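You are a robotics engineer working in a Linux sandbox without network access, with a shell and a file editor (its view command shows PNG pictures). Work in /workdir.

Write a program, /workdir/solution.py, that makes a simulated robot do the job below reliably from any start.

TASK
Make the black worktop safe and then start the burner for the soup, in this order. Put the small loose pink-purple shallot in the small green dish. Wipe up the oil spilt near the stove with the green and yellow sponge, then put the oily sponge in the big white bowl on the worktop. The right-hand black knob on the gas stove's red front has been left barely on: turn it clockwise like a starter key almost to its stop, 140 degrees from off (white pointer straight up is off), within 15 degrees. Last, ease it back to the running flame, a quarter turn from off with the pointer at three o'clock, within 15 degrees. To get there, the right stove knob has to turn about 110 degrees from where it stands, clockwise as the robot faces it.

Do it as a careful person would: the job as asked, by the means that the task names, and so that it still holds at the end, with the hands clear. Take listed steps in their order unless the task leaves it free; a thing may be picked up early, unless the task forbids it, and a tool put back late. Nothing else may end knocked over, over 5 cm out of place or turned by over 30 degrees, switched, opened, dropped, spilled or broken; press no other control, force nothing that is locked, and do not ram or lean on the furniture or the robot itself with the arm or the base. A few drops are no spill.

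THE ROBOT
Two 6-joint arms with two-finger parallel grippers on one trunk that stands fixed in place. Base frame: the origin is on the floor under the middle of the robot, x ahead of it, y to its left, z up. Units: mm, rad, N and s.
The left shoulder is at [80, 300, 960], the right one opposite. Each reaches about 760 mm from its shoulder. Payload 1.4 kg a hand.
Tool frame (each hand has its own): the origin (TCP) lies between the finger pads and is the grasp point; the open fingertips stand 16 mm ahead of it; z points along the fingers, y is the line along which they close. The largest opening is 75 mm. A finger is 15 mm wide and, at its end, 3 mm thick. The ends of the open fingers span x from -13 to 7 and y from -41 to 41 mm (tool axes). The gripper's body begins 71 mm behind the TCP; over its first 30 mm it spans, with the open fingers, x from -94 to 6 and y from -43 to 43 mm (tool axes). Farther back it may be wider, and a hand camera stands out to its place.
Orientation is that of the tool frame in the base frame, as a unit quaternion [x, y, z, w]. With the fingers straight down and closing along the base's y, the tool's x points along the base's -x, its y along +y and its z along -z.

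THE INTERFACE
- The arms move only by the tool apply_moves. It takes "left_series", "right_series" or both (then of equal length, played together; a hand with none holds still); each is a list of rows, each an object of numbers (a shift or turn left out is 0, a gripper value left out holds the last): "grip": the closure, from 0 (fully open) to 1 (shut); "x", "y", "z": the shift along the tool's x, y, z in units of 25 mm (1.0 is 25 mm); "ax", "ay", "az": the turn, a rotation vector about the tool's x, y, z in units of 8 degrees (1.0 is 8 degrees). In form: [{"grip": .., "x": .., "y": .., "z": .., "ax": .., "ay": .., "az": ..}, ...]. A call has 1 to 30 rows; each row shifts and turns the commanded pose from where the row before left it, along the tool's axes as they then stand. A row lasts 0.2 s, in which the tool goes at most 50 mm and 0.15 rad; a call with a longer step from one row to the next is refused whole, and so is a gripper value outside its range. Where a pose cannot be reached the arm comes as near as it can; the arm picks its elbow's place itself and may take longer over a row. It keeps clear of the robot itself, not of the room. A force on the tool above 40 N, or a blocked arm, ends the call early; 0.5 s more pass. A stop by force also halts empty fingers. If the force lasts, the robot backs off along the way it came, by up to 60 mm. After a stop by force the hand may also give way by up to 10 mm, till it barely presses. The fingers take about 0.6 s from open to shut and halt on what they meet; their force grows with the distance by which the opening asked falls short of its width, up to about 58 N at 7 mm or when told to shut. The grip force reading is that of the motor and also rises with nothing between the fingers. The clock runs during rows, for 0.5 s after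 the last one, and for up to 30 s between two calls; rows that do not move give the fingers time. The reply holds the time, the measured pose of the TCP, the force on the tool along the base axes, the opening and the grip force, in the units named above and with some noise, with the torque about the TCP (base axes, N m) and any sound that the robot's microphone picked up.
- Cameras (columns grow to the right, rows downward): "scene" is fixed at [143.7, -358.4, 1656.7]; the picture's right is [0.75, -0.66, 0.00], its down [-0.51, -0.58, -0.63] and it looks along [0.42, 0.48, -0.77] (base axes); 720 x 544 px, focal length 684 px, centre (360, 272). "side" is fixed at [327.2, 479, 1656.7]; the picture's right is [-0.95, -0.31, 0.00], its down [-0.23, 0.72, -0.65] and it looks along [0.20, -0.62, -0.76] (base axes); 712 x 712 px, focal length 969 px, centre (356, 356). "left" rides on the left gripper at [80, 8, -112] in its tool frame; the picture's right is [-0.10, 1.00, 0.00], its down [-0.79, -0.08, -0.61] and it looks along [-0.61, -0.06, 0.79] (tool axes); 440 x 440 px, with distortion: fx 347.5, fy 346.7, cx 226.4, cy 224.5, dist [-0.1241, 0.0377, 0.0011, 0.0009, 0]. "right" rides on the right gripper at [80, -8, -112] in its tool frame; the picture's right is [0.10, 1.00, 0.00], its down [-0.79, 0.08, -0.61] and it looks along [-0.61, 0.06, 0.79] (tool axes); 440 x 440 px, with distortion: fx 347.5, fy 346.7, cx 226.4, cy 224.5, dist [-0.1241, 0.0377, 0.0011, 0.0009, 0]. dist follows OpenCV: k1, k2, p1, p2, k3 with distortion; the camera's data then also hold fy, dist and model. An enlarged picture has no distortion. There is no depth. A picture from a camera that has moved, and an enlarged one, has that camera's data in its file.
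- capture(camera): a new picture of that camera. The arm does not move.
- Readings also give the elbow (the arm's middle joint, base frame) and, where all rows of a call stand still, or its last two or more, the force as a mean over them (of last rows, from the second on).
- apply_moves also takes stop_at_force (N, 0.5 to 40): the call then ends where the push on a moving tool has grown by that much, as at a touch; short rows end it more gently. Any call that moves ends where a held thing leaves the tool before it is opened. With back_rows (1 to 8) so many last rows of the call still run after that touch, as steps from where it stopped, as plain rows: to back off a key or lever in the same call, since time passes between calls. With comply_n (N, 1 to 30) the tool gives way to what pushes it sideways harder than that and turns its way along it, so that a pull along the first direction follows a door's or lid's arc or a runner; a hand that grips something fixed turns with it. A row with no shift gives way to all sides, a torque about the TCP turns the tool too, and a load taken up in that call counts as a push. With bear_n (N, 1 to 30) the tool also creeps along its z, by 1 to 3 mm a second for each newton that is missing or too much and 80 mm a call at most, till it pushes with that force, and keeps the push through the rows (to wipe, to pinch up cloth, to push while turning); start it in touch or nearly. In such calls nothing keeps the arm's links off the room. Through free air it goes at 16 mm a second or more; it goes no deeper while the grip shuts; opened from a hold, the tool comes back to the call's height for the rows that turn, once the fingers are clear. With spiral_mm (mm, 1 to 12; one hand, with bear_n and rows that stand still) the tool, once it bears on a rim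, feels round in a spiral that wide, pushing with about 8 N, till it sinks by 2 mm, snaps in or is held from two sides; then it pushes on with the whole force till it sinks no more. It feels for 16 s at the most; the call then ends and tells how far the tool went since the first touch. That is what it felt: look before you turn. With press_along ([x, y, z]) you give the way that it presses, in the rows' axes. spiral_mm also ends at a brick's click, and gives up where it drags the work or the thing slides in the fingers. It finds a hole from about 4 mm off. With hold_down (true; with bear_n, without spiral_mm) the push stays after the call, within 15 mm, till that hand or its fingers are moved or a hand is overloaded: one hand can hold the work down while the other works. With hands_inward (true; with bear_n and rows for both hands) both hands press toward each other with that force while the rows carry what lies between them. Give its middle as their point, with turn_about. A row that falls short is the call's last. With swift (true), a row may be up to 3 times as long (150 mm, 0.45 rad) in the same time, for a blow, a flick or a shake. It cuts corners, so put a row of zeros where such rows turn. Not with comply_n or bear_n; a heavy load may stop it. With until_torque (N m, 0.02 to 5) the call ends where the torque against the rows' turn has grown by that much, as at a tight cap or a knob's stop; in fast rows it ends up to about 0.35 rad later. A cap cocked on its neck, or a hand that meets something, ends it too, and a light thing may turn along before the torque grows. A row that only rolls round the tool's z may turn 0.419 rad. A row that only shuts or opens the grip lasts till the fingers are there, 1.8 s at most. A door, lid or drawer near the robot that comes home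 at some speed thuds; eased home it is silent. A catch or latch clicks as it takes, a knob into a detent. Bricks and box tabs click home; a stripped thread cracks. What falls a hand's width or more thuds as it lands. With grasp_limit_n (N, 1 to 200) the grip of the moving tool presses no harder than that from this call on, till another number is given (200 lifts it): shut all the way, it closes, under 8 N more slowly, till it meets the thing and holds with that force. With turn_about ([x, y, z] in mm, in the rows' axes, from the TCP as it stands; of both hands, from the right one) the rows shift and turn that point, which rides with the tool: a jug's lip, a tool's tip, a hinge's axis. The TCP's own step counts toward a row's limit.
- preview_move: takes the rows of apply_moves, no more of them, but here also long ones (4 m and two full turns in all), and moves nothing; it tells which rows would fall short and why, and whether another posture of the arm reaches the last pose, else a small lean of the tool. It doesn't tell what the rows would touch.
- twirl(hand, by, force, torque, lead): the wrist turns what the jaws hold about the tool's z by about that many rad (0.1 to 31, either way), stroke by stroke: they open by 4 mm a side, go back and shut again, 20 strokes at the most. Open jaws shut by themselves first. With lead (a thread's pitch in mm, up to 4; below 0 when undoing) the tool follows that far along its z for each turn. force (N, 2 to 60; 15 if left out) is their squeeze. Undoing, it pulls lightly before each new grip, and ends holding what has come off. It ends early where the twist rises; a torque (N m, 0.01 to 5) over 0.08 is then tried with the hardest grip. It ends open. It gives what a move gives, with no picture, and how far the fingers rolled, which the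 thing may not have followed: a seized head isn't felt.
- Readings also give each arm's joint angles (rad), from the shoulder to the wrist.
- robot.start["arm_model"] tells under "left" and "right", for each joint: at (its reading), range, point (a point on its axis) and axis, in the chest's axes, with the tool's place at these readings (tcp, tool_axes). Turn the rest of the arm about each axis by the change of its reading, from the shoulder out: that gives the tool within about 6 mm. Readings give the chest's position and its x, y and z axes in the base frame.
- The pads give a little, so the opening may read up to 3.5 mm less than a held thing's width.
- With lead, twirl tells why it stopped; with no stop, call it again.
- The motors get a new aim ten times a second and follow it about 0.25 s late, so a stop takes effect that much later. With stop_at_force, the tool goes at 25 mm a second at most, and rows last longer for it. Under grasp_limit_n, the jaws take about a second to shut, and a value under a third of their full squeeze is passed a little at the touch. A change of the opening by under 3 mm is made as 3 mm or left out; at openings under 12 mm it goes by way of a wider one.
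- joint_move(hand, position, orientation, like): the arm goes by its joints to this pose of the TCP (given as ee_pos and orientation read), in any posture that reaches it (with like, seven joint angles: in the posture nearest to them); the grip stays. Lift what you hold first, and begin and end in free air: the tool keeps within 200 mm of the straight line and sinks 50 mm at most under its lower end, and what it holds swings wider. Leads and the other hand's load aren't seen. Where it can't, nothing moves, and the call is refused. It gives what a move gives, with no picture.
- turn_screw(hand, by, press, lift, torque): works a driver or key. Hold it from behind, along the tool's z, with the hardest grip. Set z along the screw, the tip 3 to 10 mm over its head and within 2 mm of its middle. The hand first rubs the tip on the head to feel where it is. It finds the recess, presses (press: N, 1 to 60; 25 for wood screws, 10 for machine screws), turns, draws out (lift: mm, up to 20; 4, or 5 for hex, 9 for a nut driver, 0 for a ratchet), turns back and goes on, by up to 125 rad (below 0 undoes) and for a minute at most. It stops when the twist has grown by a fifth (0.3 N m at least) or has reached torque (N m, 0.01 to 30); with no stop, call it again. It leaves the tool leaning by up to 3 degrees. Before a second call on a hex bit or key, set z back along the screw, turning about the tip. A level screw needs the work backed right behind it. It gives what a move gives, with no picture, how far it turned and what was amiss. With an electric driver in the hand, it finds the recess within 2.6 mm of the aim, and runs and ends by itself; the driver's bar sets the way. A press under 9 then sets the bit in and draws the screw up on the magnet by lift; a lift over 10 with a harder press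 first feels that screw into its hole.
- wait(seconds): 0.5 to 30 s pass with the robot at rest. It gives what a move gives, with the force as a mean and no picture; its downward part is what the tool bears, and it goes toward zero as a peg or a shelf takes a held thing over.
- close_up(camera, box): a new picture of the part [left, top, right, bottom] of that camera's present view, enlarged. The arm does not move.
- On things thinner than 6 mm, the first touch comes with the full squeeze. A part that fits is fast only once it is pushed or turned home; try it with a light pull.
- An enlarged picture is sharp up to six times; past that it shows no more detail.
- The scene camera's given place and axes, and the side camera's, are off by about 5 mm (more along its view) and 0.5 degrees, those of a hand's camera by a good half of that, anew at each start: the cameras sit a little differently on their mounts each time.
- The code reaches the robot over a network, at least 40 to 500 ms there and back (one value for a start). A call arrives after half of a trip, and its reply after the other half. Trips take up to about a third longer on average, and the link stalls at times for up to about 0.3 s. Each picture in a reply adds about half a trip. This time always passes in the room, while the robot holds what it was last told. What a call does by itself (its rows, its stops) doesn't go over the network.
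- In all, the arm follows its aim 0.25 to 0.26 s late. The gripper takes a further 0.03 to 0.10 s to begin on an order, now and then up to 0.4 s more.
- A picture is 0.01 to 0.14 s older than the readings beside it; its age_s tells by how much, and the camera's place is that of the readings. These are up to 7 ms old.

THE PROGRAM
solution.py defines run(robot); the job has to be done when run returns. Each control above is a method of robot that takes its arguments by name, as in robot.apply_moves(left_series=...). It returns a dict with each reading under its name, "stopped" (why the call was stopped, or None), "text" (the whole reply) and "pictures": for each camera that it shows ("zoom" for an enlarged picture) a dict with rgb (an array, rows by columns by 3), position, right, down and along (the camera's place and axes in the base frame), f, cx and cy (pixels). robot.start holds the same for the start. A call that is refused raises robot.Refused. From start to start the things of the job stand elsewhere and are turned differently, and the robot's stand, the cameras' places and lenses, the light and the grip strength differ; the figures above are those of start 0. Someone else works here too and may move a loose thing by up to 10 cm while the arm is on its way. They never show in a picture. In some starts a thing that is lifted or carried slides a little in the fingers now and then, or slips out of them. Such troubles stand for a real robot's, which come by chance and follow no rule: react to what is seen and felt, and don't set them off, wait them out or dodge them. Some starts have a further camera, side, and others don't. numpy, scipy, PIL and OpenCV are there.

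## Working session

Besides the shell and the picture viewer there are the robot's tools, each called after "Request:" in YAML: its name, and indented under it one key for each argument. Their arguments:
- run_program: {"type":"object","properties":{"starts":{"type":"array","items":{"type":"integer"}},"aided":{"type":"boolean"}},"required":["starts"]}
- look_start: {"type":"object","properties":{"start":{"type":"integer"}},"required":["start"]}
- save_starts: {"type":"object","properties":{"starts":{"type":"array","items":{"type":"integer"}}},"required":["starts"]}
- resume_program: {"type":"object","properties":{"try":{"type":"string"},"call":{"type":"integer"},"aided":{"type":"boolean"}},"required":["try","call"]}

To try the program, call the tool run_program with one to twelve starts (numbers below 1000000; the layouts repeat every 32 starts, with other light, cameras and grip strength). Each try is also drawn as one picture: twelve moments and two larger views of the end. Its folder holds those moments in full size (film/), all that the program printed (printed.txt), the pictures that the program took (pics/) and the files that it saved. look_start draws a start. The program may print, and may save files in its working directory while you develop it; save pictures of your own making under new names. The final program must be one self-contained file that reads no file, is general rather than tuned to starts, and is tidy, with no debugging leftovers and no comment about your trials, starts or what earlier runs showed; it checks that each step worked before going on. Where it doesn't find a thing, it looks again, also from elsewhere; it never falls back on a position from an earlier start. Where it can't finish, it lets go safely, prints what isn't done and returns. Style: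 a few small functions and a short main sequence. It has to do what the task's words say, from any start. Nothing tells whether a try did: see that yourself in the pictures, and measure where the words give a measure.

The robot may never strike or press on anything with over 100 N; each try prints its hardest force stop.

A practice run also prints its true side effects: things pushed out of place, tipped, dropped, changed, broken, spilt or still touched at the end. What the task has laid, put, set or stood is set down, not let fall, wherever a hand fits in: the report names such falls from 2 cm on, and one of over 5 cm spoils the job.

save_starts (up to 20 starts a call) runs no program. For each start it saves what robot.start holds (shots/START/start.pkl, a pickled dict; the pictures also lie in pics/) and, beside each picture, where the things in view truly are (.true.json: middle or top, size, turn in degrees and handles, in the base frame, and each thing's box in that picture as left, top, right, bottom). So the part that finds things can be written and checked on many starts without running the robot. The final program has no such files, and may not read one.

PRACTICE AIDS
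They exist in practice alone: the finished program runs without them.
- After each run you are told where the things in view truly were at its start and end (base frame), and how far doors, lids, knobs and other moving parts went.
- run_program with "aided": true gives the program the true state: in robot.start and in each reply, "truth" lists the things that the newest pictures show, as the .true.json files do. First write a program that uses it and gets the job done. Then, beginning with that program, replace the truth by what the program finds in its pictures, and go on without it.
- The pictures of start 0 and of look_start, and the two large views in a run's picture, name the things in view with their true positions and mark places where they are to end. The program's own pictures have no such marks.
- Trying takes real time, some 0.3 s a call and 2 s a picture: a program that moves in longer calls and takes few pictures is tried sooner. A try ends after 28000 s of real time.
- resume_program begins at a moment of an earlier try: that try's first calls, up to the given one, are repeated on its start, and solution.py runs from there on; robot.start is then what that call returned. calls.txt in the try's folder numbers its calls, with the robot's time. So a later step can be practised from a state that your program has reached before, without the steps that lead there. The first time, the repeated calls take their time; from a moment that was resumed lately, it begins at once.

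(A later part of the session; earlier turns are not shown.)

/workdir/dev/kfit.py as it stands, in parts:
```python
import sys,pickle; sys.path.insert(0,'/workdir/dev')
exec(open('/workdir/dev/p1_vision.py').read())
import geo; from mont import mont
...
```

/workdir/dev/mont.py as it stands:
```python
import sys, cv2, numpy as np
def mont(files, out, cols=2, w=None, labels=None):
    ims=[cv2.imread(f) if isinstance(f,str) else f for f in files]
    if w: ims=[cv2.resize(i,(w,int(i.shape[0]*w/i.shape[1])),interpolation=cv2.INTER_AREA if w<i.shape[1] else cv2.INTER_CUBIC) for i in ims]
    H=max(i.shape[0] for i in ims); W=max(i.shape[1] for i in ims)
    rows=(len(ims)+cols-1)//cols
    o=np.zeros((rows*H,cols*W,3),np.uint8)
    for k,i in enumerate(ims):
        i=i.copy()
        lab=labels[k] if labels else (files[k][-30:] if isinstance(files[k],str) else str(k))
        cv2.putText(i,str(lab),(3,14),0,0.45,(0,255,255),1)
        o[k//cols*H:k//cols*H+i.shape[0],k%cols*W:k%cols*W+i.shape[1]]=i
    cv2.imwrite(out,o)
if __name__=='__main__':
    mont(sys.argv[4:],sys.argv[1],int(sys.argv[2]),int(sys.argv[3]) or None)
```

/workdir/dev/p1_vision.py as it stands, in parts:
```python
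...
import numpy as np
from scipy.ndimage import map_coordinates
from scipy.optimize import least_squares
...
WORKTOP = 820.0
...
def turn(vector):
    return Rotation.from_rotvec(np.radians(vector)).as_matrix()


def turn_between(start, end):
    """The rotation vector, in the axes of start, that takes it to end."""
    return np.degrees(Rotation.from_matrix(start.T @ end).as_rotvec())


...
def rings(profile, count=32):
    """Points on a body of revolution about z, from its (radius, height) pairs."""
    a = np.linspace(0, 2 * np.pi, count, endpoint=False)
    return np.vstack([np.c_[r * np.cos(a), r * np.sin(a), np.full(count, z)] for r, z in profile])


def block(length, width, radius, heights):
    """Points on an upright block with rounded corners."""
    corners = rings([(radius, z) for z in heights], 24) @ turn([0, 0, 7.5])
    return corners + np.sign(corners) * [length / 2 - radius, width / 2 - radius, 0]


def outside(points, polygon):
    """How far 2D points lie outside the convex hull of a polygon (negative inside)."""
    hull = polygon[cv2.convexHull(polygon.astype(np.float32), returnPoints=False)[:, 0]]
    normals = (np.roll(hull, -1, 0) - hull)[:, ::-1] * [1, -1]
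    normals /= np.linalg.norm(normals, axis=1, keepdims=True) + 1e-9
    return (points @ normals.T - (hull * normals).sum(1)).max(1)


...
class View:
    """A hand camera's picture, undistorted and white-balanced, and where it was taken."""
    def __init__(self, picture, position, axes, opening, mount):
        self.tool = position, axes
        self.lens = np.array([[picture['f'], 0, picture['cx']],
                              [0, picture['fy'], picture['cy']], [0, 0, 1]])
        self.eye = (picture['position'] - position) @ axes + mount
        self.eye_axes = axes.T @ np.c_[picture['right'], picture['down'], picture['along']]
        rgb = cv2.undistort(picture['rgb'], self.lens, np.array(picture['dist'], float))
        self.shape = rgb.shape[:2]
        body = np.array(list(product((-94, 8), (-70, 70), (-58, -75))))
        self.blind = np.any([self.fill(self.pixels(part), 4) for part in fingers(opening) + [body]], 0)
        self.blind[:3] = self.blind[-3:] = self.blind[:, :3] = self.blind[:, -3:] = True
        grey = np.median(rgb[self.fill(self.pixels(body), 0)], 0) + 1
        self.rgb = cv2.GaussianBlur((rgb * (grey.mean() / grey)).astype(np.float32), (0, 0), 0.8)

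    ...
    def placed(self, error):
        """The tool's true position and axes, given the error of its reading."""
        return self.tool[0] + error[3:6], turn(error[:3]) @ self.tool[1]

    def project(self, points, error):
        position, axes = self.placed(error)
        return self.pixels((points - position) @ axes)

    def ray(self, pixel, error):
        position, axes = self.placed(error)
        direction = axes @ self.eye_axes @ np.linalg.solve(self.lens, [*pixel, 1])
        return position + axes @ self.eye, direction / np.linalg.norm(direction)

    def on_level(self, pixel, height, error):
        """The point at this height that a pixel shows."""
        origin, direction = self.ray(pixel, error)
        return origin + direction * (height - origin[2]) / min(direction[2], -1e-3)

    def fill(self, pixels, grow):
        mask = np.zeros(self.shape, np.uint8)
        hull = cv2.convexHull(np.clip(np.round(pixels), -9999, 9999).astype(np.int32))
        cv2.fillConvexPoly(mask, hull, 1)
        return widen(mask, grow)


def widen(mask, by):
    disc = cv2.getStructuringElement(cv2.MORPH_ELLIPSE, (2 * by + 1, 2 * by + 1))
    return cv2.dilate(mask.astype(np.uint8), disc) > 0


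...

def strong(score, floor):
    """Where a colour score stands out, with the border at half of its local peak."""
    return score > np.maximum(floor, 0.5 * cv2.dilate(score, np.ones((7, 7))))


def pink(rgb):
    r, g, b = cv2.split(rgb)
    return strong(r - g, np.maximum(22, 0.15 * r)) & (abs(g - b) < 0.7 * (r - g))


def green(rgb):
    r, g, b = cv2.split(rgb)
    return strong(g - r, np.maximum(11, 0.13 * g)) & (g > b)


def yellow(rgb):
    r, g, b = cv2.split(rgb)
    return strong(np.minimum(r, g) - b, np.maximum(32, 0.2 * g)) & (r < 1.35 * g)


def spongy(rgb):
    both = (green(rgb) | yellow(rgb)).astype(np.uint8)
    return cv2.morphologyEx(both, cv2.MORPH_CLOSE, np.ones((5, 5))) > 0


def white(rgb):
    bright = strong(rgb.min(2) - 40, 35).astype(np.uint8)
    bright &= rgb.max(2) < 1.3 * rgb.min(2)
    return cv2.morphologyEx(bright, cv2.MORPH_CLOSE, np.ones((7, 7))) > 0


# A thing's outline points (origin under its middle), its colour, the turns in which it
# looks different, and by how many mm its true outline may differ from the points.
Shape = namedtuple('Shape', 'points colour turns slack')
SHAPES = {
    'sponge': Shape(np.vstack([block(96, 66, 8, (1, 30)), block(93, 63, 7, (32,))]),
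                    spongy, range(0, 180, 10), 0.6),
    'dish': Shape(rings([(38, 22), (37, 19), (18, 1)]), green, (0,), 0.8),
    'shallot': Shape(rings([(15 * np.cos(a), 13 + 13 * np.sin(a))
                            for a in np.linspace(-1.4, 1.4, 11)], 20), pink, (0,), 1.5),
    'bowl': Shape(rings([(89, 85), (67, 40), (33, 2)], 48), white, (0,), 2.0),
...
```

```bash
cd /workdir && for s in 26 29 2; do echo == $s; grep -E "twist|view" runs/006_start$s/log.txt | sed -E 's/dish.*//' | cut -c1-110 | tail -5;  grep -E " l n=|hand angle|now" runs/006_start$s/log.txt | cut -c1-200 | sed -E "s/ t=[0-9.]+//; s/T=\[[^]]*\]//" | awk 'NR>4' | grep -vE "n=3 " | head -$([ $s = 2 ] && echo 40 || echo 12); done
```

```text
== 26
    view 3 err [-4.3  1.9  6.5  2.8  1.6 -5.4] sponge[ 566.1 -260.8    8.1]d[-5.9 23.2] 
twist -3.621695400045013
    view 4 err [-2.4  3.   5.3  3.5  6.5 -9.4] sponge*[ 579.8 -273.5  -82.4]d[ 7.8 10.5] 
    view 7 err [ -2.4   3.1   4.3   2.    8.6 -10.9] sponge*[ 573.1 -276.9  -88.1]d[6.1 9.1] 
    view 8 err [-3.8  2.7  2.9  0.3  5.3 -6.9] sponge*[ 571.2 -277.3  -88.8]d[4.2 8.7] 
  #37 l n=5  p=[540.6, 140.0, 891.8] F=[-4.6, 0.7, 2.8]  w=74.9 g=0.0  
  #39 l n=7  p=[577.8, 139.4, 892.7] F=[-2.9, -0.4, 1.8]  w=74.9 g=0.1  
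  #41 l n=6  p=[585.2, 138.3, 891.8] F=[-14.3, 4.7, 5.4]  w=74.9 g=0.1  
  #42 l n=4  p=[586.1, 138.4, 891.4] F=[-23.1, 7.6, 6.8]  w=74.9 g=0.0  
  #43 l n=4  p=[586.6, 138.1, 891.1] F=[-30.1, 12.6, 7.6]  w=74.9 g=0.1  
  #44 l n=5  p=[583.8, 135.0, 893.3] F=[-0.3, 0.6, 0.6]  w=74.9 g=0.0 stopped in row 4 (left hand): the force on the tool passed its limit at 40 N (the readings are from 
  #46 l n=4 {'grasp_limit_n': 40} p=[587.0, 133.7, 901.0] F=[-1.0, -0.3, 0.5]  w=42.1 g=34.8  stops so far: 1, the hardest at 40 N
  #48 l n=12  p=[589.7, 134.0, 898.3] F=[-12.4, 5.5, 4.2]  w=42.1 g=34.6  stops so far: 1, the hardest at 40 N
      TRUTH right stove knob now 58.7
hand angle 58.21962657191453
  #50 l n=12  p=[590.9, 140.1, 895.7] F=[-15.4, 3.4, 8.0]  w=42.1 g=34.6  stops so far: 1, the hardest at 40 N
      TRUTH right stove knob now 102.1
== 29
    view 3 err [-0.3 -3.   2.9 -2.1 13.8  4.9] sponge*[ 588.6 -141.5  104.2]d[ 1.6 14.5] 
twist -70.0
    view 4 err [-0.8 -1.4  2.3 -2.7 13.9  1.6] sponge*[ 587.5 -141.3  104.4]d[ 0.5 14.7] 
    view 7 err [-0.4 -2.   2.9 -1.9 16.   1.5] sponge*[ 595.  -147.2   37. ]d[ 2.  13.8] 
    view 8 err [-0.9 -2.2 -0.9 -2.5 22.5  1.3] sponge*[ 596.4 -141.3   33.4]d[ 3.4 19.7] 
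  #34 l n=7  p=[578.4, 190.4, 891.7] F=[-2.6, 0.2, 1.9]  w=75.2 g=0.1  
  #36 l n=5  p=[592.5, 190.2, 889.0] F=[-2.1, -0.3, 0.5]  w=75.2 g=0.1  
  #39 l n=4 {'grasp_limit_n': 40} p=[592.6, 190.7, 888.0] F=[-1.6, -0.4, 0.7]  w=42.0 g=33.3  
  #41 l n=12  p=[592.7, 189.4, 888.0] F=[0.6, 0.0, -3.4]  w=42.0 g=32.2  
      TRUTH right stove knob now 58.2
hand angle 58.72108756490077
  #43 l n=12  p=[593.1, 190.6, 888.3] F=[1.1, 2.0, -1.6]  w=42.0 g=33.5  
      TRUTH right stove knob now 98.9
hand angle 99.35267469297438
  #45 l n=9  p=[593.5, 190.8, 888.8] F=[1.9, 2.8, -1.7]  w=42.0 g=32.4  
      TRUTH right stove knob now 124.5
hand angle 125.02490214627241
== 2
    view 3 err [-0.   0.7  0.5  0.3 -1.8  0.2] sponge[ 588.4 -239.   -64.8]d[3.4 0. ] 
twist 70.0
    view 4 err [-0.   1.1  0.7 -1.1  1.5 -1.6] sponge*[ 588.4 -239.5  -64.9]d[ 3.4 -0.5] 
    view 7 err [-0.2  0.3 -0.5 -0.  -0.1 -2.6] sponge*[ 589.1 -243.1    4.7]d[ 2.1 -0.1] 
    view 8 err [ 0.   0.5  0.  -0.6  1.1 -2.6] sponge[ 589.1 -242.9    4.8]d[2.1 0.1] 
  #32 l n=5  p=[590.4, 140.0, 893.0] F=[-4.7, -0.5, 1.0]  w=75.0 g=0.0  
  #34 l n=7  p=[627.4, 137.0, 891.2] F=[-3.6, 0.1, 2.2]  w=75.0 g=0.0  
  #37 l n=5  p=[635.5, 138.1, 891.2] F=[-14.6, 4.2, 3.2]  w=74.9 g=0.1  
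  #38 l n=4  p=[636.1, 137.8, 890.6] F=[-22.6, 7.9, 5.5]  w=74.9 g=0.2  
  #39 l n=5  p=[636.4, 137.6, 890.5] F=[-28.8, 10.5, 6.0]  w=74.9 g=0.1  
  #40 l n=5  p=[633.5, 134.4, 891.5] F=[0.2, 0.4, -0.7]  w=75.0 g=0.0 stopped in row 4 (left hand): the force on the tool passed its limit at 40 N (the readings are from a
  #42 l n=4 {'grasp_limit_n': 40} p=[636.9, 132.3, 902.0] F=[-2.8, 0.6, 1.2]  w=42.1 g=33.4  stops so far: 1, the hardest at 40 N
  #44 l n=12  p=[639.8, 133.0, 898.6] F=[-13.2, 5.0, 4.7]  w=42.1 g=32.6  stops so far: 1, the hardest at 40 N
      TRUTH right stove knob now 58.3
hand angle 57.89914243348531
  #46 l n=13  p=[640.1, 140.0, 896.4] F=[-16.3, 2.8, 7.4]  w=42.0 g=32.0  stops so far: 1, the hardest at 40 N
      TRUTH right stove knob now 101.9
hand angle 102.32709609901039
  #48 l n=8  p=[638.5, 142.3, 896.2] F=[-18.2, 2.1, 10.2]  w=42.0 g=33.0  stops so far: 1, the hardest at 40 N
      TRUTH right stove knob now 126.6
hand angle 126.56128859773959
  #50 l n=7  p=[637.7, 143.6, 896.5] F=[-20.1, 2.5, 11.2]  w=42.0 g=32.5  stops so far: 1, the hardest at 40 N
      TRUTH right stove knob now 138.6
hand angle 138.39311340317343
  #52 l n=12  p=[640.9, 142.1, 894.8] F=[-23.8, -2.1, 14.7]  w=41.9 g=32.3  stops so far: 1, the hardest at 40 N
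      TRUTH right stove knob now 114.6
hand angle 114.20414856165613
  #54 l n=8  p=[640.4, 138.7, 897.3] F=[2.0, -3.8, 1.0]  w=42.0 g=32.9 stopped in row 8 (left hand): the force on the tool passed its limit at 43 N (the readings are from aft
      TRUTH right stove knob now 92.7
hand angle 92.70134474413904
  #56 l n=4 {'grasp_limit_n': 200} p=[640.8, 137.2, 897.2] F=[-1.1, -1.6, 2.6]  w=61.9 g=0.0  stops so far: 2, the hardest at 43 N
  #58 l n=4  p=[597.8, 147.1, 882.2] F=[4.1, -0.9, -1.9]  w=62.0 g=0.1  stops so far: 2, the hardest at 43 N
```

```bash
cd /workdir && grep "view" runs/006_start26/log.txt | head -4 | cut -c1-200; grep "view" runs/006_start29/log.txt | cut -c1-200; python3 - <<'E'
import pickle,glob,sys; sys.path.insert(0,'dev')
from mont import mont
for s in (26,29,2):
    V=pickle.load(open(f'runs/006_start{s}/views.pkl','rb')); print(s,V[0]['mount'],V[-1]['mount'])
f=sorted(glob.glob('runs/006_start26/v*.jpg'))[:5]+sorted(glob.glob('runs/006_start29/v*.jpg'))[:4]+sorted(glob.glob('runs/006_start29/v*.jpg'))[-1:]
mont(f,'dev/m1.png',5,330)
E
```

```text
    view 0 err [ 2.5  0.6 -0.1  0.  -0.  -1.7] sponge*[ 752.  -250.5  -14.1]d[180.   33.5]
    view 1 err [-1.6  2.   0.3  0.1  0.1 -5.5] sponge*[ 552.  -262.     1.9]d[-20.  22.] dish*[ 676.6 -244.3]d[-3.4  5.7] shallot*[ 591.3 -167.2]d[0.3 8.8] bowl*[726.7 -95.1]d[6.7 4.9]
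    view 2 err [ -2.1   1.8  -0.7  -0.8   1.1 -10.5] sponge[ 549.7 -266.6    0.9]d[-22.3  17.4] dish*[ 675.5 -251.4]d[-4.5 -1.4] shallot*[ 590. -173.]d[-1.  3.] bowl*[ 724.5 -104.5]d[ 4.5 -4.5]
    view 3 err [-4.3  1.9  6.5  2.8  1.6 -5.4] sponge[ 566.1 -260.8    8.1]d[-5.9 23.2] dish[ 688.4 -230.3]d[ 8.4 19.7] shallot*[ 591.4 -161.8]d[ 0.4 14.2] bowl[713.  -78.1]d[-7.  21.9]
    view 0 err [-0.9 -3.2  2.  -0.   0.1  4.6] sponge*[ 758.8 -346.    41.3]d[ 171.8 -190. ] dish*[ 699.2 -181.1]d[19.2 18.9] shallot*[ 503.9 -148.2]d[3.9 9.8]
    view 1 err [-0.  -2.3  1.1 -3.2  6.8  2.5] sponge*[ 591.6 -143.   102.4]d[ 4.6 13. ] dish*[ 687.8 -184.4]d[ 7.8 15.6] shallot*[ 502.9 -148.2]d[2.9 9.8] bowl*[753.5  -3.1]d[ 1.5 21.9]
    view 2 err [-0.1 -2.3  0.9 -2.4 10.3  1.4] sponge*[ 591.3 -143.6  102.1]d[ 4.3 12.4] dish[ 687.3 -185.5]d[ 7.3 14.5] shallot*[ 503.1 -148.2]d[3.1 9.8] bowl*[752.6  -6.1]d[ 0.6 18.9]
    view 3 err [-0.3 -3.   2.9 -2.1 13.8  4.9] sponge*[ 588.6 -141.5  104.2]d[ 1.6 14.5] dish[ 686.1 -181.2]d[ 6.1 18.8] shallot[ 500.7 -148.2]d[0.7 9.8] bowl[744.1  -0.5]d[-7.9 24.5]
    view 4 err [-0.8 -1.4  2.3 -2.7 13.9  1.6] sponge*[ 587.5 -141.3  104.4]d[ 0.5 14.7] dish*[ 685.1 -180.1]d[ 5.1 19.9] shallot*[623.  354.4]d[123.  512.4] bowl*[741.7  -0.3]d[-10.3  24.7]
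    view 7 err [-0.4 -2.   2.9 -1.9 16.   1.5] sponge*[ 595.  -147.2   37. ]d[ 2.  13.8] dish*[ 685.  -180.2]d[ 5.  19.8] shallot[623.  355.2]d[123.  513.2] bowl[741.8  -0.4]d[-10.2  24.6]
    view 8 err [-0.9 -2.2 -0.9 -2.5 22.5  1.3] sponge*[ 596.4 -141.3   33.4]d[ 3.4 19.7] dish*[ 685.  -179.8]d[ 5.  20.2] shallot*[ 503.  -136.5]d[ 3.  21.5] bowl[742.3   0.2]d[-9.7 25.2]
26 [ 1.7  1.  -1.7] [ 3.  -0.7 -0.9]
29 [-1.3 -0.4 -2.1] [-1.3  2.7  1.6]
2 [-2.3  2.7 -1. ] [ 1.3  1.3 -6.9]
```

View /workdir/dev/m1.png

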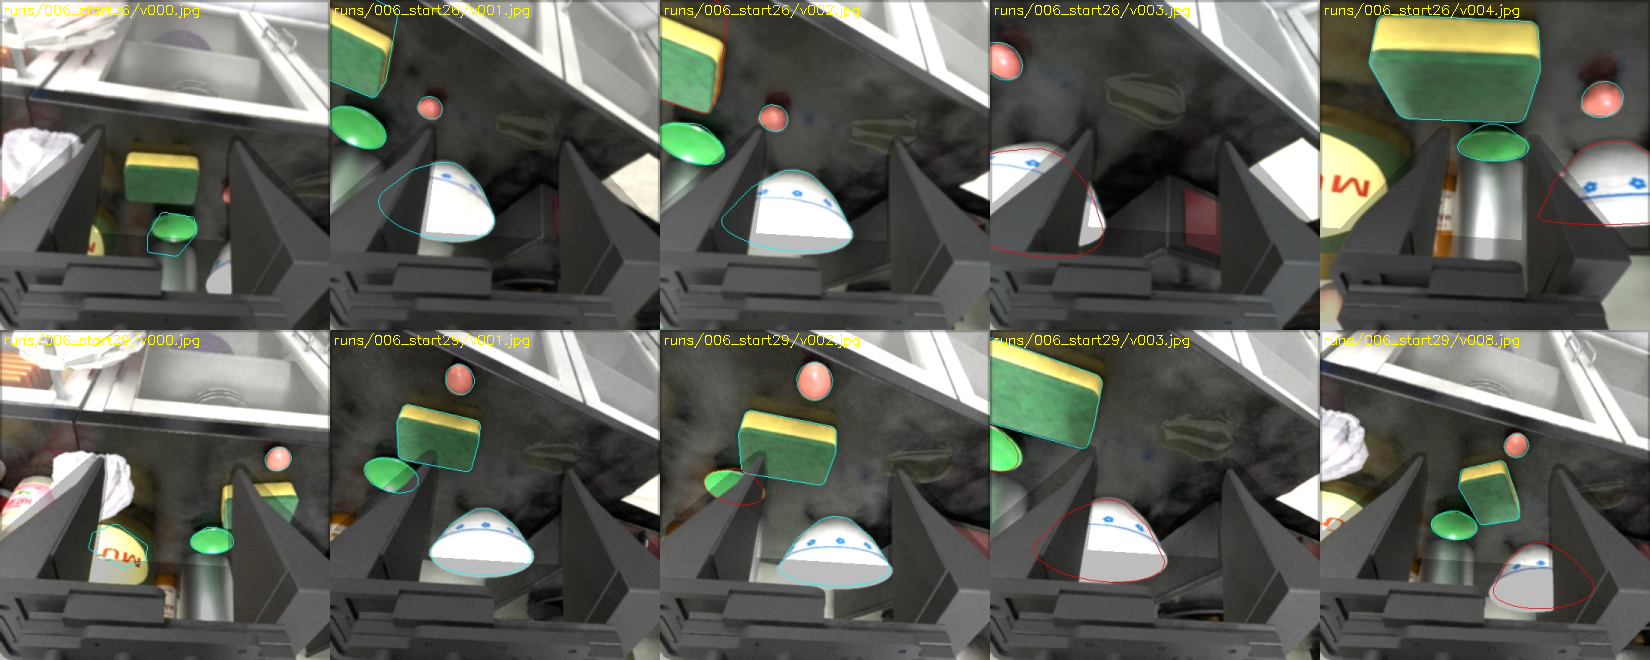

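```bash
cd /workdir && python3 - <<'E'
s=open('dev/p1_vision.py').read()
head=s[:s.index('def strong(score')]
head=head.replace("body = np.array(list(product((-94, 8), (-70, 70), (-58, -75))))","body = np.array(list(product((-94, 8), (-70, 70), (-64, -80))))")
tail='''def strong(score, floor):
    """Where a colour score stands out, with the border at half of its local peak."""
    return score > np.maximum(floor, 0.5 * cv2.dilate(score, np.ones((7, 7))))


def closed(mask, size):
    return cv2.morphologyEx(mask.astype(np.uint8), cv2.MORPH_CLOSE, np.ones((size, size))) > 0


def blobs(mask, least):
    """The connected parts of a mask that have this many pixels, the largest first."""
    _, labels, stats, _ = cv2.connectedComponentsWithStats(mask.astype(np.uint8))
    areas = stats[1:, cv2.CC_STAT_AREA]
    return [labels == i + 1 for i in np.argsort(-areas) if areas[i] >= least]


def pixels_of(mask):
    return np.argwhere(mask)[:, ::-1].astype(float)


def border_of(mask, hidden):
    """Up to 150 points on the border of a mask, but none where the view is cut off."""
    lines = cv2.findContours(mask.astype(np.uint8), cv2.RETR_EXTERNAL, cv2.CHAIN_APPROX_NONE)[0]
    points = np.vstack([line[:, 0] for line in lines])
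    points = points[~widen(hidden, 2)[points[:, 1], points[:, 0]]]
    return points[::len(points) // 150 + 1].astype(float)


def pink(rgb):
    r, g, b = cv2.split(rgb)
    return strong(r - g, np.maximum(22, 0.15 * r)) & (abs(g - b) < 0.7 * (r - g))


def green(rgb):
    r, g, b = cv2.split(rgb)
    return strong(g - r, np.maximum(9, 0.12 * g)) & (g > b)


def yellow(rgb):
    r, g, b = cv2.split(rgb)
    return strong(np.minimum(r, g) - b, np.maximum(32, 0.2 * g)) & (r < 1.35 * g) & (g < 1.2 * r)


def green_and_yellow(rgb):
    greens, yellows = green(rgb), yellow(rgb)
    mask = np.zeros_like(greens)
    for blob in blobs(closed(greens | yellows, 7), 100):
        if min(greens[blob].mean(), yellows[blob].mean()) > 0.03:
            mask |= blob
    return mask


def white(rgb):
    return closed(strong(rgb.min(2) - 40, 35) & (rgb.max(2) < 1.3 * rgb.min(2)), 7)


# ---------------------------------------------------------------- things on the worktop

# A thing's outline points (origin under its middle), its colour, the turns from which to
# start fitting it, and by how many mm its true outline may differ from the points.
Shape = namedtuple('Shape', 'points colour turns slack')
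SHAPES = {
    'shallot': Shape(rings([(15 * np.cos(a), 13 + 13 * np.sin(a))
                            for a in np.linspace(-1.4, 1.4, 11)], 20), pink, (0,), 1.5),
    'sponge': Shape(np.vstack([block(96, 66, 8, (1, 30)), block(93, 63, 7, (32,))]),
                    green_and_yellow, range(0, 180, 30), 0.6),
    'dish': Shape(rings([(38, 22), (37, 19), (16, 1)]), green, (0,), 0.8),
    'bowl': Shape(rings([(89, 85), (67, 40), (33, 2)], 48), white, (0,), 2.0),
    'bag': Shape(rings([(30, 2), (44, 20), (44, 42), (28, 66), (14, 80)]), white, (0,), 8.0),
}


def posed(name, place):
    """A thing's outline points at a place (x, y, z, turn)."""
    return SHAPES[name].points @ turn([0, 0, place[3]]).T + place[:3]


def judge(view, mask, hidden, pixels):
    """What share of an outline is in view, and how well a mask fills it and ends there."""
    inside = view.fill(pixels, 0)
    whole = cv2.contourArea(cv2.convexHull(pixels.astype(np.float32)))
    seen = inside & ~hidden
    inner = seen & widen(~inside, 5) & ~widen(~inside, 1)
    outer = widen(inside, 6) & ~widen(inside, 2) & ~hidden
    if min(inner.sum(), outer.sum()) < 30:
        return 0.0, 0.0
    return seen.sum() / whole, min(mask[seen].mean(), mask[inner].mean()) - mask[outer].mean()


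def fit_outline(view, name, border, place, error):
    """Shift and turn a thing on the worktop till its outline lies on the border points."""
    def misfit(v):
        return outside(border, view.project(posed(name, place + np.insert(v, 2, 0)), error))
    change = np.zeros(3)
    for scale in (8, 2):
        change = least_squares(lambda v: np.r_[misfit(v), v / 100], change, loss='cauchy',
                               f_scale=scale, max_nfev=15).x
    return place + np.insert(change, 2, 0)


def best_fit(view, name, trials, hidden, error, share, match):
    """The best (place, border) from trials of (blob, first place) that is good enough."""
    best = None
    for blob, first in trials:
        border = border_of(blob, hidden)
        if len(border) >= 20:
            place = fit_outline(view, name, border, first, error)
            pixels = view.project(posed(name, place), error)
            in_view, score = judge(view, blob, hidden, pixels)
            if in_view > share and score > match:
                near = abs(outside(border, pixels)) < 4 + 0.05 * np.ptp(pixels, axis=0).max()
                best, match = (place, border[near]), score
    return best


def search(view, name, mask, hidden, error):
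    """Look for a thing all over the worktop, which takes a clear view of it."""
    trials, shape = [], SHAPES[name]
    for blob in blobs(mask, 100):
        middle = view.on_level(pixels_of(blob).mean(0), WORKTOP + shape.points[:, 2].mean(), error)
        first = np.r_[middle[:2], WORKTOP, 0]
        size = view.fill(view.project(posed(name, first), error), 0).sum()
        if 440 < first[0] < 900 and abs(first[1]) < 500 and 0.5 * size < blob.sum() < 2.5 * size:
            trials += [(blob, first + [0, 0, 0, angle]) for angle in shape.turns]
    return best_fit(view, name, trials, hidden, error, 0.8, 0.8 - 0.04 * shape.slack)


class Belief:
    """Kalman filter over a hand's pose error (turn, shift) and the places of things."""

    SPREAD = np.array([3.5, 3.5, 3.5, 6.0, 6.0, 6.0])

    def __init__(self):
        self.mean, self.cov = np.zeros(6), np.diag(self.SPREAD ** 2)
        self.slots = {}
        self.tool = None

    @property
    def error(self):
        return self.mean[:6]

    def place(self, name):
        return self.mean[self.slots[name]] if name in self.slots else None

    def forget(self, name):
        self.slots.pop(name, None)

    def guess(self, name, place, spread):
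        """Forget all about a thing but a rough place."""
        self.slots[name] = len(self.mean) + np.arange(4)
        self.mean = np.r_[self.mean, place]
        self.cov = block_diag(self.cov, np.diag(np.square(spread)))

    def drift(self, position, axes):
        """Let the pose error grow less certain with the change of posture."""
        if self.tool is not None:
            way = np.linalg.norm(position - self.tool[0])
            angle = np.linalg.norm(turn_between(self.tool[1], axes))
            change = np.repeat([0.15 + 0.002 * way + 0.015 * angle,
                                0.3 + 0.012 * way + 0.04 * angle], 3)
            kept = np.ones(len(self.mean))
            kept[:6] = np.exp(-0.5 * (change / self.SPREAD) ** 2)
            self.mean, self.cov = self.mean * kept, self.cov * np.outer(kept, kept)
            self.cov[:6, :6] += np.diag((1 - kept[:6] ** 2) * self.SPREAD ** 2)
        self.tool = position, axes

    def update(self, name, misfit, start, limit=np.inf):
        """Take in a measurement, misfit(error, place), unless it is too surprising."""
        slot = np.r_[0:6, self.slots[name]]
        mean, cov = self.mean[slot], self.cov[np.ix_(slot, slot)]
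        root = np.linalg.cholesky(cov)

        def residuals(v):
            state = mean + root @ v
            return np.r_[misfit(state[:6], state[6:]), v]
        fit = least_squares(residuals, np.linalg.solve(root, np.r_[mean[:6], start] - mean),
                            max_nfev=30)
        if 2 * fit.cost - np.sum(misfit(mean[:6], start) ** 2) > limit:
            return False
        gain = self.cov[:, slot] @ np.linalg.inv(cov)
        narrowed = root @ np.linalg.inv(fit.jac.T @ fit.jac) @ root.T
        self.mean += gain @ root @ fit.x
        self.cov += gain @ (narrowed - cov) @ gain.T
        return True


def outline_misfit(view, border, points, slack, error):
    """Outline errors as about a dozen independent measurements that outliers cannot sway."""
    noise = 0.5 + slack * view.lens[0, 0] / np.linalg.norm(points[0] - view.eye_at(error))
    misfit = (outside(border, view.project(points, error)) + 0.5) / noise
    return np.sign(misfit) * np.sqrt(np.log1p(misfit ** 2 / 4) * 48 / len(misfit))


def sight(belief, view, name, hidden):
    """Update the belief with one thing in a view.  Returns whether it was seen."""
    shape, known, found = SHAPES[name], belief.place(name), None
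    mask = shape.colour(view.rgb) & ~hidden
    if known is not None:
        pixels = view.project(posed(name, known), belief.error)
        there = view.fill(pixels, 0) & ~hidden
        trials = [(blob, known) for blob in blobs(mask, 100) if (blob & there).sum() > 50]
        found = best_fit(view, name, trials, hidden, belief.error, 0.45, 0.65)
        if not trials and judge(view, mask, hidden, pixels)[0] > 0.7:
            belief.forget(name)
    found = found or search(view, name, mask, hidden, belief.error)
    if found is None:
        return False
    place, border = found
    if known is not None:
        place[3] = known[3] + (place[3] - known[3] + 90) % 180 - 90

    def misfit(error, where):
        return outline_misfit(view, border, posed(name, where), shape.slack, error)
    if name not in belief.slots or not belief.update(name, misfit, place, limit=25):
        belief.guess(name, place, (60, 60, 0.3, 30))
        belief.update(name, misfit, place)
    return True


def sight_all(belief, view, names, hidden):
    """Update the belief with the named things.  Returns the names of those seen."""
    seen = []
    belief.drift(*view.tool)
    for name in names:
        if sight(belief, view, name, hidden):
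            seen.append(name)
        if name in belief.slots:
            hidden = hidden | view.fill(view.project(posed(name, belief.place(name)), belief.error), 3)
    return seen
'''
head=head.replace("from scipy.ndimage","from scipy.linalg import block_diag\nfrom scipy.ndimage")
head=head.replace('''    def ray(self, pixel, error):
        position, axes = self.placed(error)
        direction = axes @ self.eye_axes @ np.linalg.solve(self.lens, [*pixel, 1])
        return position + axes @ self.eye, direction / np.linalg.norm(direction)

    def on_level(self, pixel, height, error):
        """The point at this height that a pixel shows."""
        origin, direction = self.ray(pixel, error)
        return origin + direction * (height - origin[2]) / min(direction[2], -1e-3)
''','''    def eye_at(self, error):
        position, axes = self.placed(error)
        return position + axes @ self.eye

    def rays(self, pixels, error):
        """The directions in which pixels look, at a length of 1 along the camera's axis."""
        to_base = self.placed(error)[1] @ self.eye_axes @ np.linalg.inv(self.lens)
        return np.insert(pixels, 2, 1, axis=-1) @ to_base.T

    def on_level(self, pixel, height, error):
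        """The point at this height that a pixel shows."""
        origin, direction = self.eye_at(error), self.rays(pixel, error)
        return origin + direction * (height - origin[2]) / min(direction[2], -1e-3)
''')
open('dev/p1_vision.py','w').write(head+tail)
E
cat > dev/off.py <<'E'
import sys,pickle,time,glob; sys.path.insert(0,'/workdir/dev')
import os
exec(''.join(open(f'/workdir/dev/{p}.py').read() for p in ('p1_vision','p1b_more') if os.path.exists(f'/workdir/dev/{p}.py')))
from mont import mont
np.set_printoptions(suppress=True,precision=1,linewidth=220)
NM={'sponge':'sponge','dish':'sauce dish','shallot':'shallot','bowl':'noodle bowl','bag':'bag of garlic'}
def views(run,side='right'):
    for k,d in enumerate(pickle.load(open(run+'/views.pkl','rb'))):
        if d['side']==side: yield k,View(d['pic'],*d['tool'],d['opening'],d['mount']),d
def draw(v,B,seen,gain=1.3):
    o=np.clip(v.rgb[...,::-1]*gain,0,255).astype(np.uint8).copy(); o[v.blind]=o[v.blind]//4*3
    for n in B.slots:
        if n in SHAPES: cv2.polylines(o,[cv2.convexHull(np.round(np.clip(v.project(posed(n,B.place(n)),B.error),-9999,9999)).astype(np.int32))],True,(255,255,0) if n in seen else (0,0,255))
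    return o
E
cat > dev/t1.py <<'E'
exec(open('/workdir/dev/off.py').read())
for run in sys.argv[1:]:
    B=Belief(); print(run)
    for k,v,d in views(run):
        if 'after' not in d or k>14: continue
        t=time.time(); seen=sight_all(B,v,list(SHAPES),v.blind); T=d['truth']
        print(k,B.error,' '.join(f"{n[:4]}{'*' if n in seen else ''}{np.round(B.place(n)[:2]-T[NM[n]]['centre'][:2]).astype(int) if NM[n] in T else '?'}" for n in SHAPES if n in B.slots),int(B.place('sponge')[3]) if 'sponge' in B.slots else '',round(time.time()-t,1))
E
python3 dev/t1.py runs/006_start26 runs/006_start29 runs/006_start2 runs/005_start0
```

```text
runs/006_start26
0 [-1.2  3.7  0.   0.2  0.  -1.4] spon*[ 3 -5] dish*[ 3 -9] 91 0.2
1 [-2.6  2.8  2.8 -2.1 -2.  -3.1] shal*[-1 10] spon*[0 7] dish*[-2 11] 94 0.2
2 [-3.4  2.9  2.4 -1.3 -0.8 -7.2] shal*[-1  5] spon[1 3] dish*[0 5] bowl*[-5  3] 94 0.3
3 [-4.3  2.3  5.2 -3.3 -0.3 -3.2] shal*[-7 10] spon[0 7] dish[-3 14] bowl[-15  12] 96 0.1
4 [-2.8  3.5  4.4 -3.5  2.4 -9.2] shal*[-7  8] spon*[0 6] dish*[-2 12] bowl*[-12  14] 96 0.2
7 [ -2.6   3.7   3.4  -0.8   2.9 -10.2] shal*[-3  5] spon*[7 5] dish*[1 7] bowl[-6  9] 95 0.2
8 [-4.2  3.2  3.6  3.2  1.3 -6.5] shal*[-2  5] spon*[7 5] dish*[2 8] bowl*[-6  9] 94 0.2
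runs/006_start29
0 [-0.3 -2.1  0.2 -0.3 -0.   2.5] shal*[3 7] dish*[8 9]  0.4
1 [-1.1 -1.9 -1.1 -0.1  1.3  1.7] shal*[ 4 -1] spon*[ 5 -1] dish*[ 6 -2] bowl*[3 1] 100 0.2
2 [-1.  -2.2 -1.  -0.2  1.5  0.6] shal*[ 5 -2] spon*[ 5 -2] dish[ 6 -3] bowl*[ 3 -2] 100 0.2
3 [-0.7 -3.3  0.9  0.2  3.1  4.5] shal[ 2 -3] spon*[2 0] dish[5 2] bowl*[-8  5] 102 0.2
4 [-0.9 -1.4  1.4 -1.   1.8  1.4] shal[ 2 -1] spon*[2 2] dish*[5 6] bowl*[-8  8] 103 0.2
7 [-0.5 -2.   1.8 -0.6  2.6  1.5] shal[ 2 -2] spon*[3 0] dish*[5 5] bowl[-8  7] 36 0.2
8 [-1.4 -2.2  0.9 -0.9  0.1  1.3] shal*[ 2 -1] spon*[3 2] dish*[5 5] bowl[-6  7] 35 0.2
runs/006_start2
0 [ 1.4  1.  -0.2 -0.1 -0.5  0.1] spon*[ 4 -1] dish*[ 2 -4] -65 0.2
1 [ 0.8  0.8  0.8 -0.1 -3.8 -0.6] shal*[4 1] spon*[2 0] dish*[2 1] -64 0.2
2 [ 0.1  0.7  0.4  0.3 -1.9 -1.5] shal*[ 4 -3] spon*[ 3 -3] dish*[ 3 -4] -65 0.2
3 [-0.1  0.7  0.5 -0.1 -3.9 -0.3] shal*[ 4 -2] spon[ 3 -2] dish[ 4 -3] -64 0.1
4 [-0.   1.1  0.8 -0.7 -0.6 -1.7] shal*[ 5 -2] spon*[ 4 -3] dish[ 4 -3] -64 0.2
7 [-0.2  0.5  0.1  0.3 -2.1 -2.2] shal*[ 4 -2] spon[1 1] dish*[ 5 -4] -64 0.3
8 [-0.   0.6  0.4  0.1 -1.2 -1.8] shal*[ 4 -2] spon[1 1] dish[ 5 -4] -64 0.1
runs/005_start0
0 [ 1.6  2.6 -0.1  0.2 -0.1  1.4] shal*[1 5] spon*[2 3] 5 0.2
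1 [ 0.6  2.8  0.4  0.  -0.5  0.3] shal*[0 4] spon*[2 3] dish*[2 3] bowl*[0 4] 6 0.2
2 [ 0.4  2.5  0.3 -0.1 -0.1 -2.1] shal*[2 2] spon*[3 1] dish*[3 0] bowl*[2 1] 5 0.2
3 [ 0.3  2.3  0.8 -0.1 -0.9 -4.2] shal*[1 6] spon*[3 3] dish*[4 3] bowl[2 5] 6 0.2
4 [ 0.2  2.4  0.9 -0.1 -0.8 -4.1] shal*[1 6] spon*[4 3] dish*[4 3] bowl[2 5] 5 0.2
5 [ 0.1  2.8  1.1  0.6 -0.8 -4. ] shal*[1 7] spon*[3 3] dish[3 4] bowl[1 6] 6 0.2
6 [ 0.3  2.8  1.1  0.4 -1.  -3.7] shal*[1 7] spon[3 4] dish[3 4] bowl[1 6] 6 0.1
7 [ 0.2  2.9  1.   0.5 -0.7 -5. ] spon*[3 3] dish*[3 4] bowl[1 6] 6 0.2
8 [ 0.7  2.3  0.5  0.9 -0.3 -3.9] spon[2 2] dish*[2 2] bowl[2 4] 5 0.1
9 [ 0.9  2.2  0.5  0.8 -0.5 -4.2] spon[2 3] dish*[3 3] bowl[2 4] 5 0.1
10 [ 0.9  2.2  0.5  0.8 -0.5 -4.2] spon[2 3] dish[3 3] bowl[2 4] 5 0.2
11 [ 1.   2.   0.5  0.8 -0.6 -4.5] shal*[18  7] spon[2 3] dish*[3 3] bowl[2 4] 5 0.2
12 [ 1.   2.1  0.6  0.9 -0.5 -5.1] shal*[12  4] spon[2 3] dish*[3 3] bowl[2 4] 5 0.2
13 [ 0.5  2.6  0.4  0.1 -0.8 -2.3] shal[12  4] spon*[2 3] dish*[3 2] bowl*[2 3] 5 0.2
14 [ 0.4  2.5  0.4  0.1 -0.7 -2.1] shal[12  4] spon[2 3] dish[3 2] bowl[2 3] 5 0.3
```

```bash
cd /workdir && python3 - <<'E'
s=open('dev/p1_vision.py').read()
a=s.index('def green_and_yellow'); b=s.index('def white(')
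s=s[:a]+s[b:]
s=s.replace("return closed(strong(rgb.min(2) - 40, 35) & (rgb.max(2) < 1.3 * rgb.min(2)), 7)","return strong(rgb.min(2) - 40, 35) & (rgb.max(2) < 1.3 * rgb.min(2))")
s=s.replace("'points colour turns slack'","'points colours turns slack'").replace("its colour, the turns","its colours, the turns")
s=s.replace("20), pink, (0,)","20), [pink], [0]").replace("green_and_yellow, range","[green, yellow], range").replace("green, (0,)","[green], [0]").replace("white, (0,)","[white], [0]")
s=s.replace('''def search(view, name, mask, hidden, error):''','''def search(view, name, parts, colours, hidden, error):''')
s=s.replace('''    for blob in blobs(mask, 100):
        middle''','''    for blob in parts:
        middle''')
s=s.replace('''        if 440 < first[0] < 900 and abs(first[1]) < 500 and 0.5 * size < blob.sum() < 2.5 * size:
''','''        if (440 < first[0] < 900 and abs(first[1]) < 500 and 0.5 < blob.sum() / (size + 1) < 2.5
                and min(colour[blob].mean() for colour in colours) > 0.03):
''')
a=s.index("    mask = shape.colour(view.rgb) & ~hidden"); b=s.index("    if found is None:\n        return False\n    place, border")
s=s[:a]+'''    colours = [colour(view.rgb) for colour in shape.colours]
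    mask = closed(np.any(colours, 0), 7) & ~hidden
    parts = blobs(mask, 100)
    if known is not None:
        pixels = view.project(posed(name, known), belief.error)
        there = view.fill(pixels, 0)
        trials = [(blob, known) for blob in parts if (blob & there).sum() > 50]
        found = best_fit(view, name, trials, hidden, belief.error, 0.45, 0.65)
        in_view, score = judge(view, mask, hidden, pixels)
        if found is None and in_view > 0.6 and score < 0.3:
            belief.forget(name)
    found = found or search(view, name, parts, colours, hidden, belief.error)
'''+s[b:]
open('dev/p1_vision.py','w').write(s)
E
cat > dev/p1b_more.py <<'E'


# ---------------------------------------------------------------- the knob

KNOB = np.vstack([rings([(21, 0), (21, 9)], 48), block(42, 12, 3, (9, 26))])
STRIPE = np.array([[5.5, 0, 27], [18.5, 0, 27]])


def on_panel(points, place):
    """Points of the knob at a place (x, y, z of its foot, pointer's angle from off)."""
    return points[:, ::-1] * [-1, 1, 1] @ turn([place[3], 0, 0]).T + place[:3]


def stripe_in(view, region):
    """The two ends of the largest white streak in a region, or None."""
    light = view.rgb.min(2) * region
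    found = blobs(light > max(110, 0.65 * light.max()), 12) if region.any() else []
    if not found:
        return None
    points = pixels_of(found[0])
    middle = points.mean(0)
    spread, axes = np.linalg.eigh(np.cov(points.T))
    along = (points - middle) @ axes[:, 1]
    return middle + np.outer([along.min(), along.max()], axes[:, 1]) if spread[1] > 4 * spread[0] else None


def knobs_in(view):
    """Each black knob on a red front, as (mask, ends of its stripe, inner end first)."""
    r, g, b = cv2.split(view.rgb)
    red = strong(r - g, np.maximum(8, 0.08 * r)) & (g < b + 0.4 * (r - g)) & ~view.blind
    knobs = []
    for front in blobs(red, 1500):
        inside = view.fill(pixels_of(front), 0) & ~view.blind
        black = inside & ~red & (r < 1.15 * np.median(r[front]))
        for blob in blobs(widen(~widen(~closed(black, 3), 3), 3), 300):
            whole = view.fill(pixels_of(blob), 0)
            stripe = stripe_in(view, ~widen(~whole, 1))
            if stripe is not None and blob.sum() > 0.7 * whole.sum():
                order = np.argsort(np.linalg.norm(stripe - pixels_of(whole).mean(0), axis=1))
                knobs.append((whole, stripe[order]))
    return knobs
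E
cat > dev/t2.py <<'E'
exec(open('/workdir/dev/off.py').read())
ims=[];D=[]
for run in sys.argv[1:]:
    for j,(k,v,d) in enumerate(views(run,'left')):
        if j not in (0,1,2,3,4,5,8,10,14): continue
        ks=knobs_in(v); o=np.clip(v.rgb[...,::-1]*1.4,0,255).astype(np.uint8).copy(); K=np.array(d['truth']['right stove knob']['centre'])
        for m,s in ks:
            for p in border_of(m,v.blind): cv2.circle(o,tuple(p.astype(int)),0,(0,255,0))
            cv2.circle(o,tuple(s[0].round().astype(int)),2,(255,0,0)); cv2.circle(o,tuple(s[1].round().astype(int)),2,(0,0,255))
        u=np.clip(v.project(K,np.zeros(6)),90,349).astype(int); ims.append(o[u[1]-90:u[1]+90,u[0]-90:u[0]+90]); print(len(ks),end=' ')
    print()
mont(ims,'/workdir/dev/m1.png',9,200)
E
rm -f dev/m1.png; python3 dev/t2.py runs/006_start26 runs/006_start29 runs/006_start2
```

```text
0 1 1 1 1 1 1 0 1 
1 1 1 1 1 1 1 1 1 
0 1 1 1 1 1 1 0 1 
```

View /workdir/dev/m1.png

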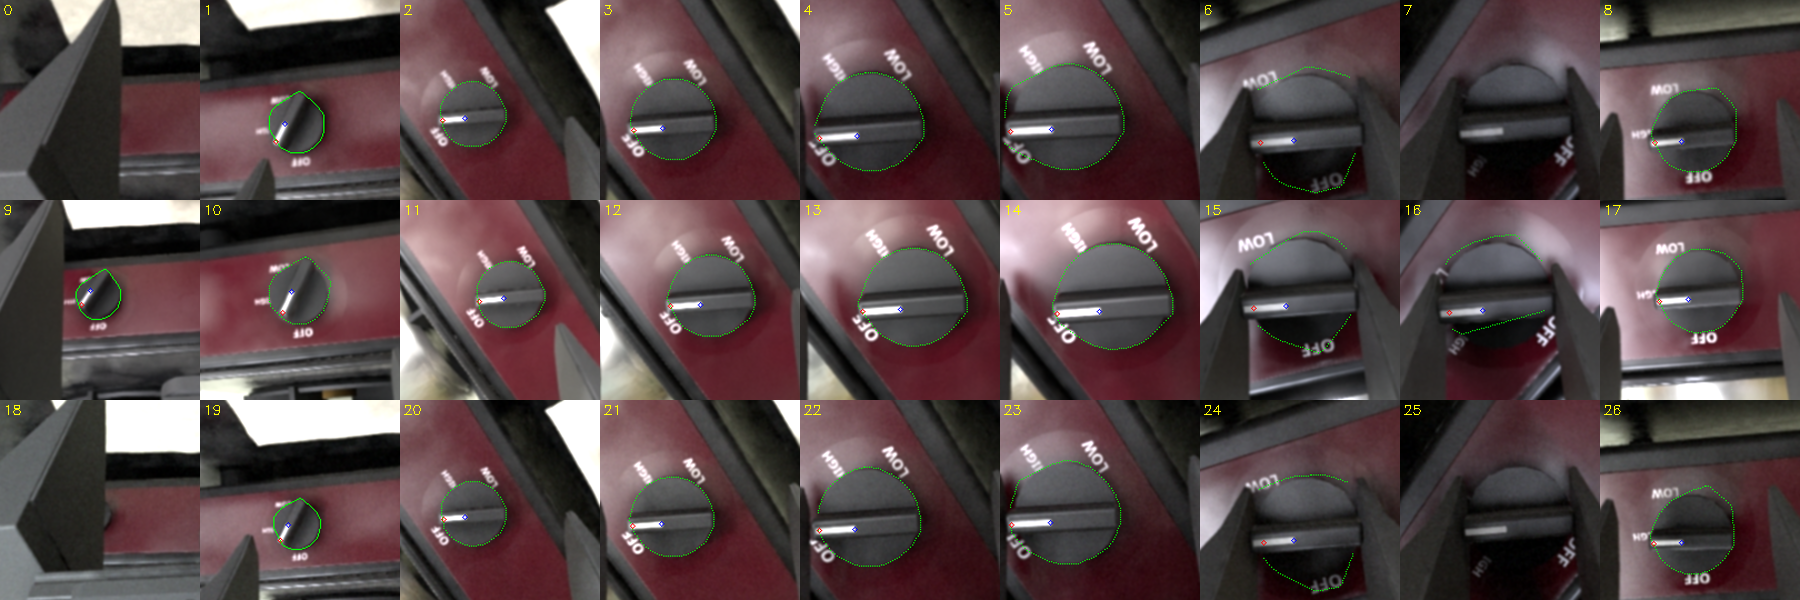

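```bash
cd /workdir && cat > dev/t3.py <<'E'
exec(open('/workdir/dev/off.py').read())
D=[]
for r,run in enumerate(sys.argv[1:]):
    for j,(k,v,d) in enumerate(views(run,'left')):
        if j in (1,2,3,4):
            m,s=knobs_in(v)[0]; D.append((r,v,border_of(m,v.blind),s,np.array(d['truth']['right stove knob']['centre'])))
def res(x):
    R,t,h,r0,r1,L=x[:6]; P=np.vstack([rings([(R,0),(R,t)],48),block(L,12,3,(t,h-1))]); S=np.array([[r0,0,h],[r1,0,h]]); out=[x[6:15]/5,[R-21]]
    for i,(r,v,b,s,K) in enumerate(D):
        pl=np.r_[K+x[6+3*r:9+3*r]+[12,0,0],30]; e=np.r_[x[15+3*r:18+3*r]+x[24+6*i:27+6*i],x[27+6*i:30+6*i]]
        out+=[(outside(b,v.project(on_panel(P,pl),e))+.5)*.4,(v.project(on_panel(S,pl),e)-s).ravel(),x[24+6*i:30+6*i]/[.7,.7,.7,1.5,1.5,1.5]]
    return np.concatenate(out)
f=least_squares(res,np.r_[21,9,27,5.5,18.5,42,np.zeros(18+6*len(D))],loss='soft_l1'); x=f.x
print(x[:6],'\n',x[6:15],'\n',x[15:24],np.abs(f.fun).mean())
E
python3 dev/t3.py runs/006_start26 runs/006_start29 runs/006_start2
cat > dev/t4.py <<'E'
exec(open('/workdir/dev/off.py').read())
GRID=np.stack(np.meshgrid(np.arange(450,720,2.),np.arange(-250,200,2.),[820.],indexing='ij'),-1)[:,:,0]
ims=[]
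for run,ks in (('runs/006_start26',(1,2,3)),('runs/006_start29',(1,2,3)),('runs/006_start2',(1,2,3)),('runs/005_start0',(1,2,13))):
    B=Belief(); maps=[]
    for k,v,d in views(run):
        if k>max(ks): break
        sight_all(B,v,list(SHAPES),v.blind)
        if k not in ks: continue
        r,g,b=cv2.split(cv2.GaussianBlur(v.rgb,(0,0),1.2)); sc=np.minimum(r,g)-b; bad=widen(v.blind|(v.rgb.max(2)>120),3)
        sc=sc-np.median(sc[~bad]); sc[bad]=np.nan
        uv=v.project(GRID,B.error).astype(np.float32); m=cv2.remap(sc,uv[...,0],uv[...,1],1,borderValue=np.nan); maps.append(m)
    for m in maps+[np.fmin.reduce(maps)]:
        o=cv2.applyColorMap(np.clip(np.nan_to_num(m)*10+40,0,255).astype(np.uint8),cv2.COLORMAP_JET); o[np.isnan(m)]=0; ims.append(o[::-1,::-1].copy())
mont(ims,'/workdir/dev/m1.png',4,380)
E
rm dev/m1.png; python3 dev/t4.py
```

```text
[21.   2.6 17.4  5.2 19.  39.7] 
 [-16.5   0.3  10.2 -10.4   3.4  -4.9 -16.1  -0.3  10.5] 
 [-1.5  5.1  2.1 -1.5 -0.2  2.4 -2.4  5.1  2.1] 0.23448200811754166
```

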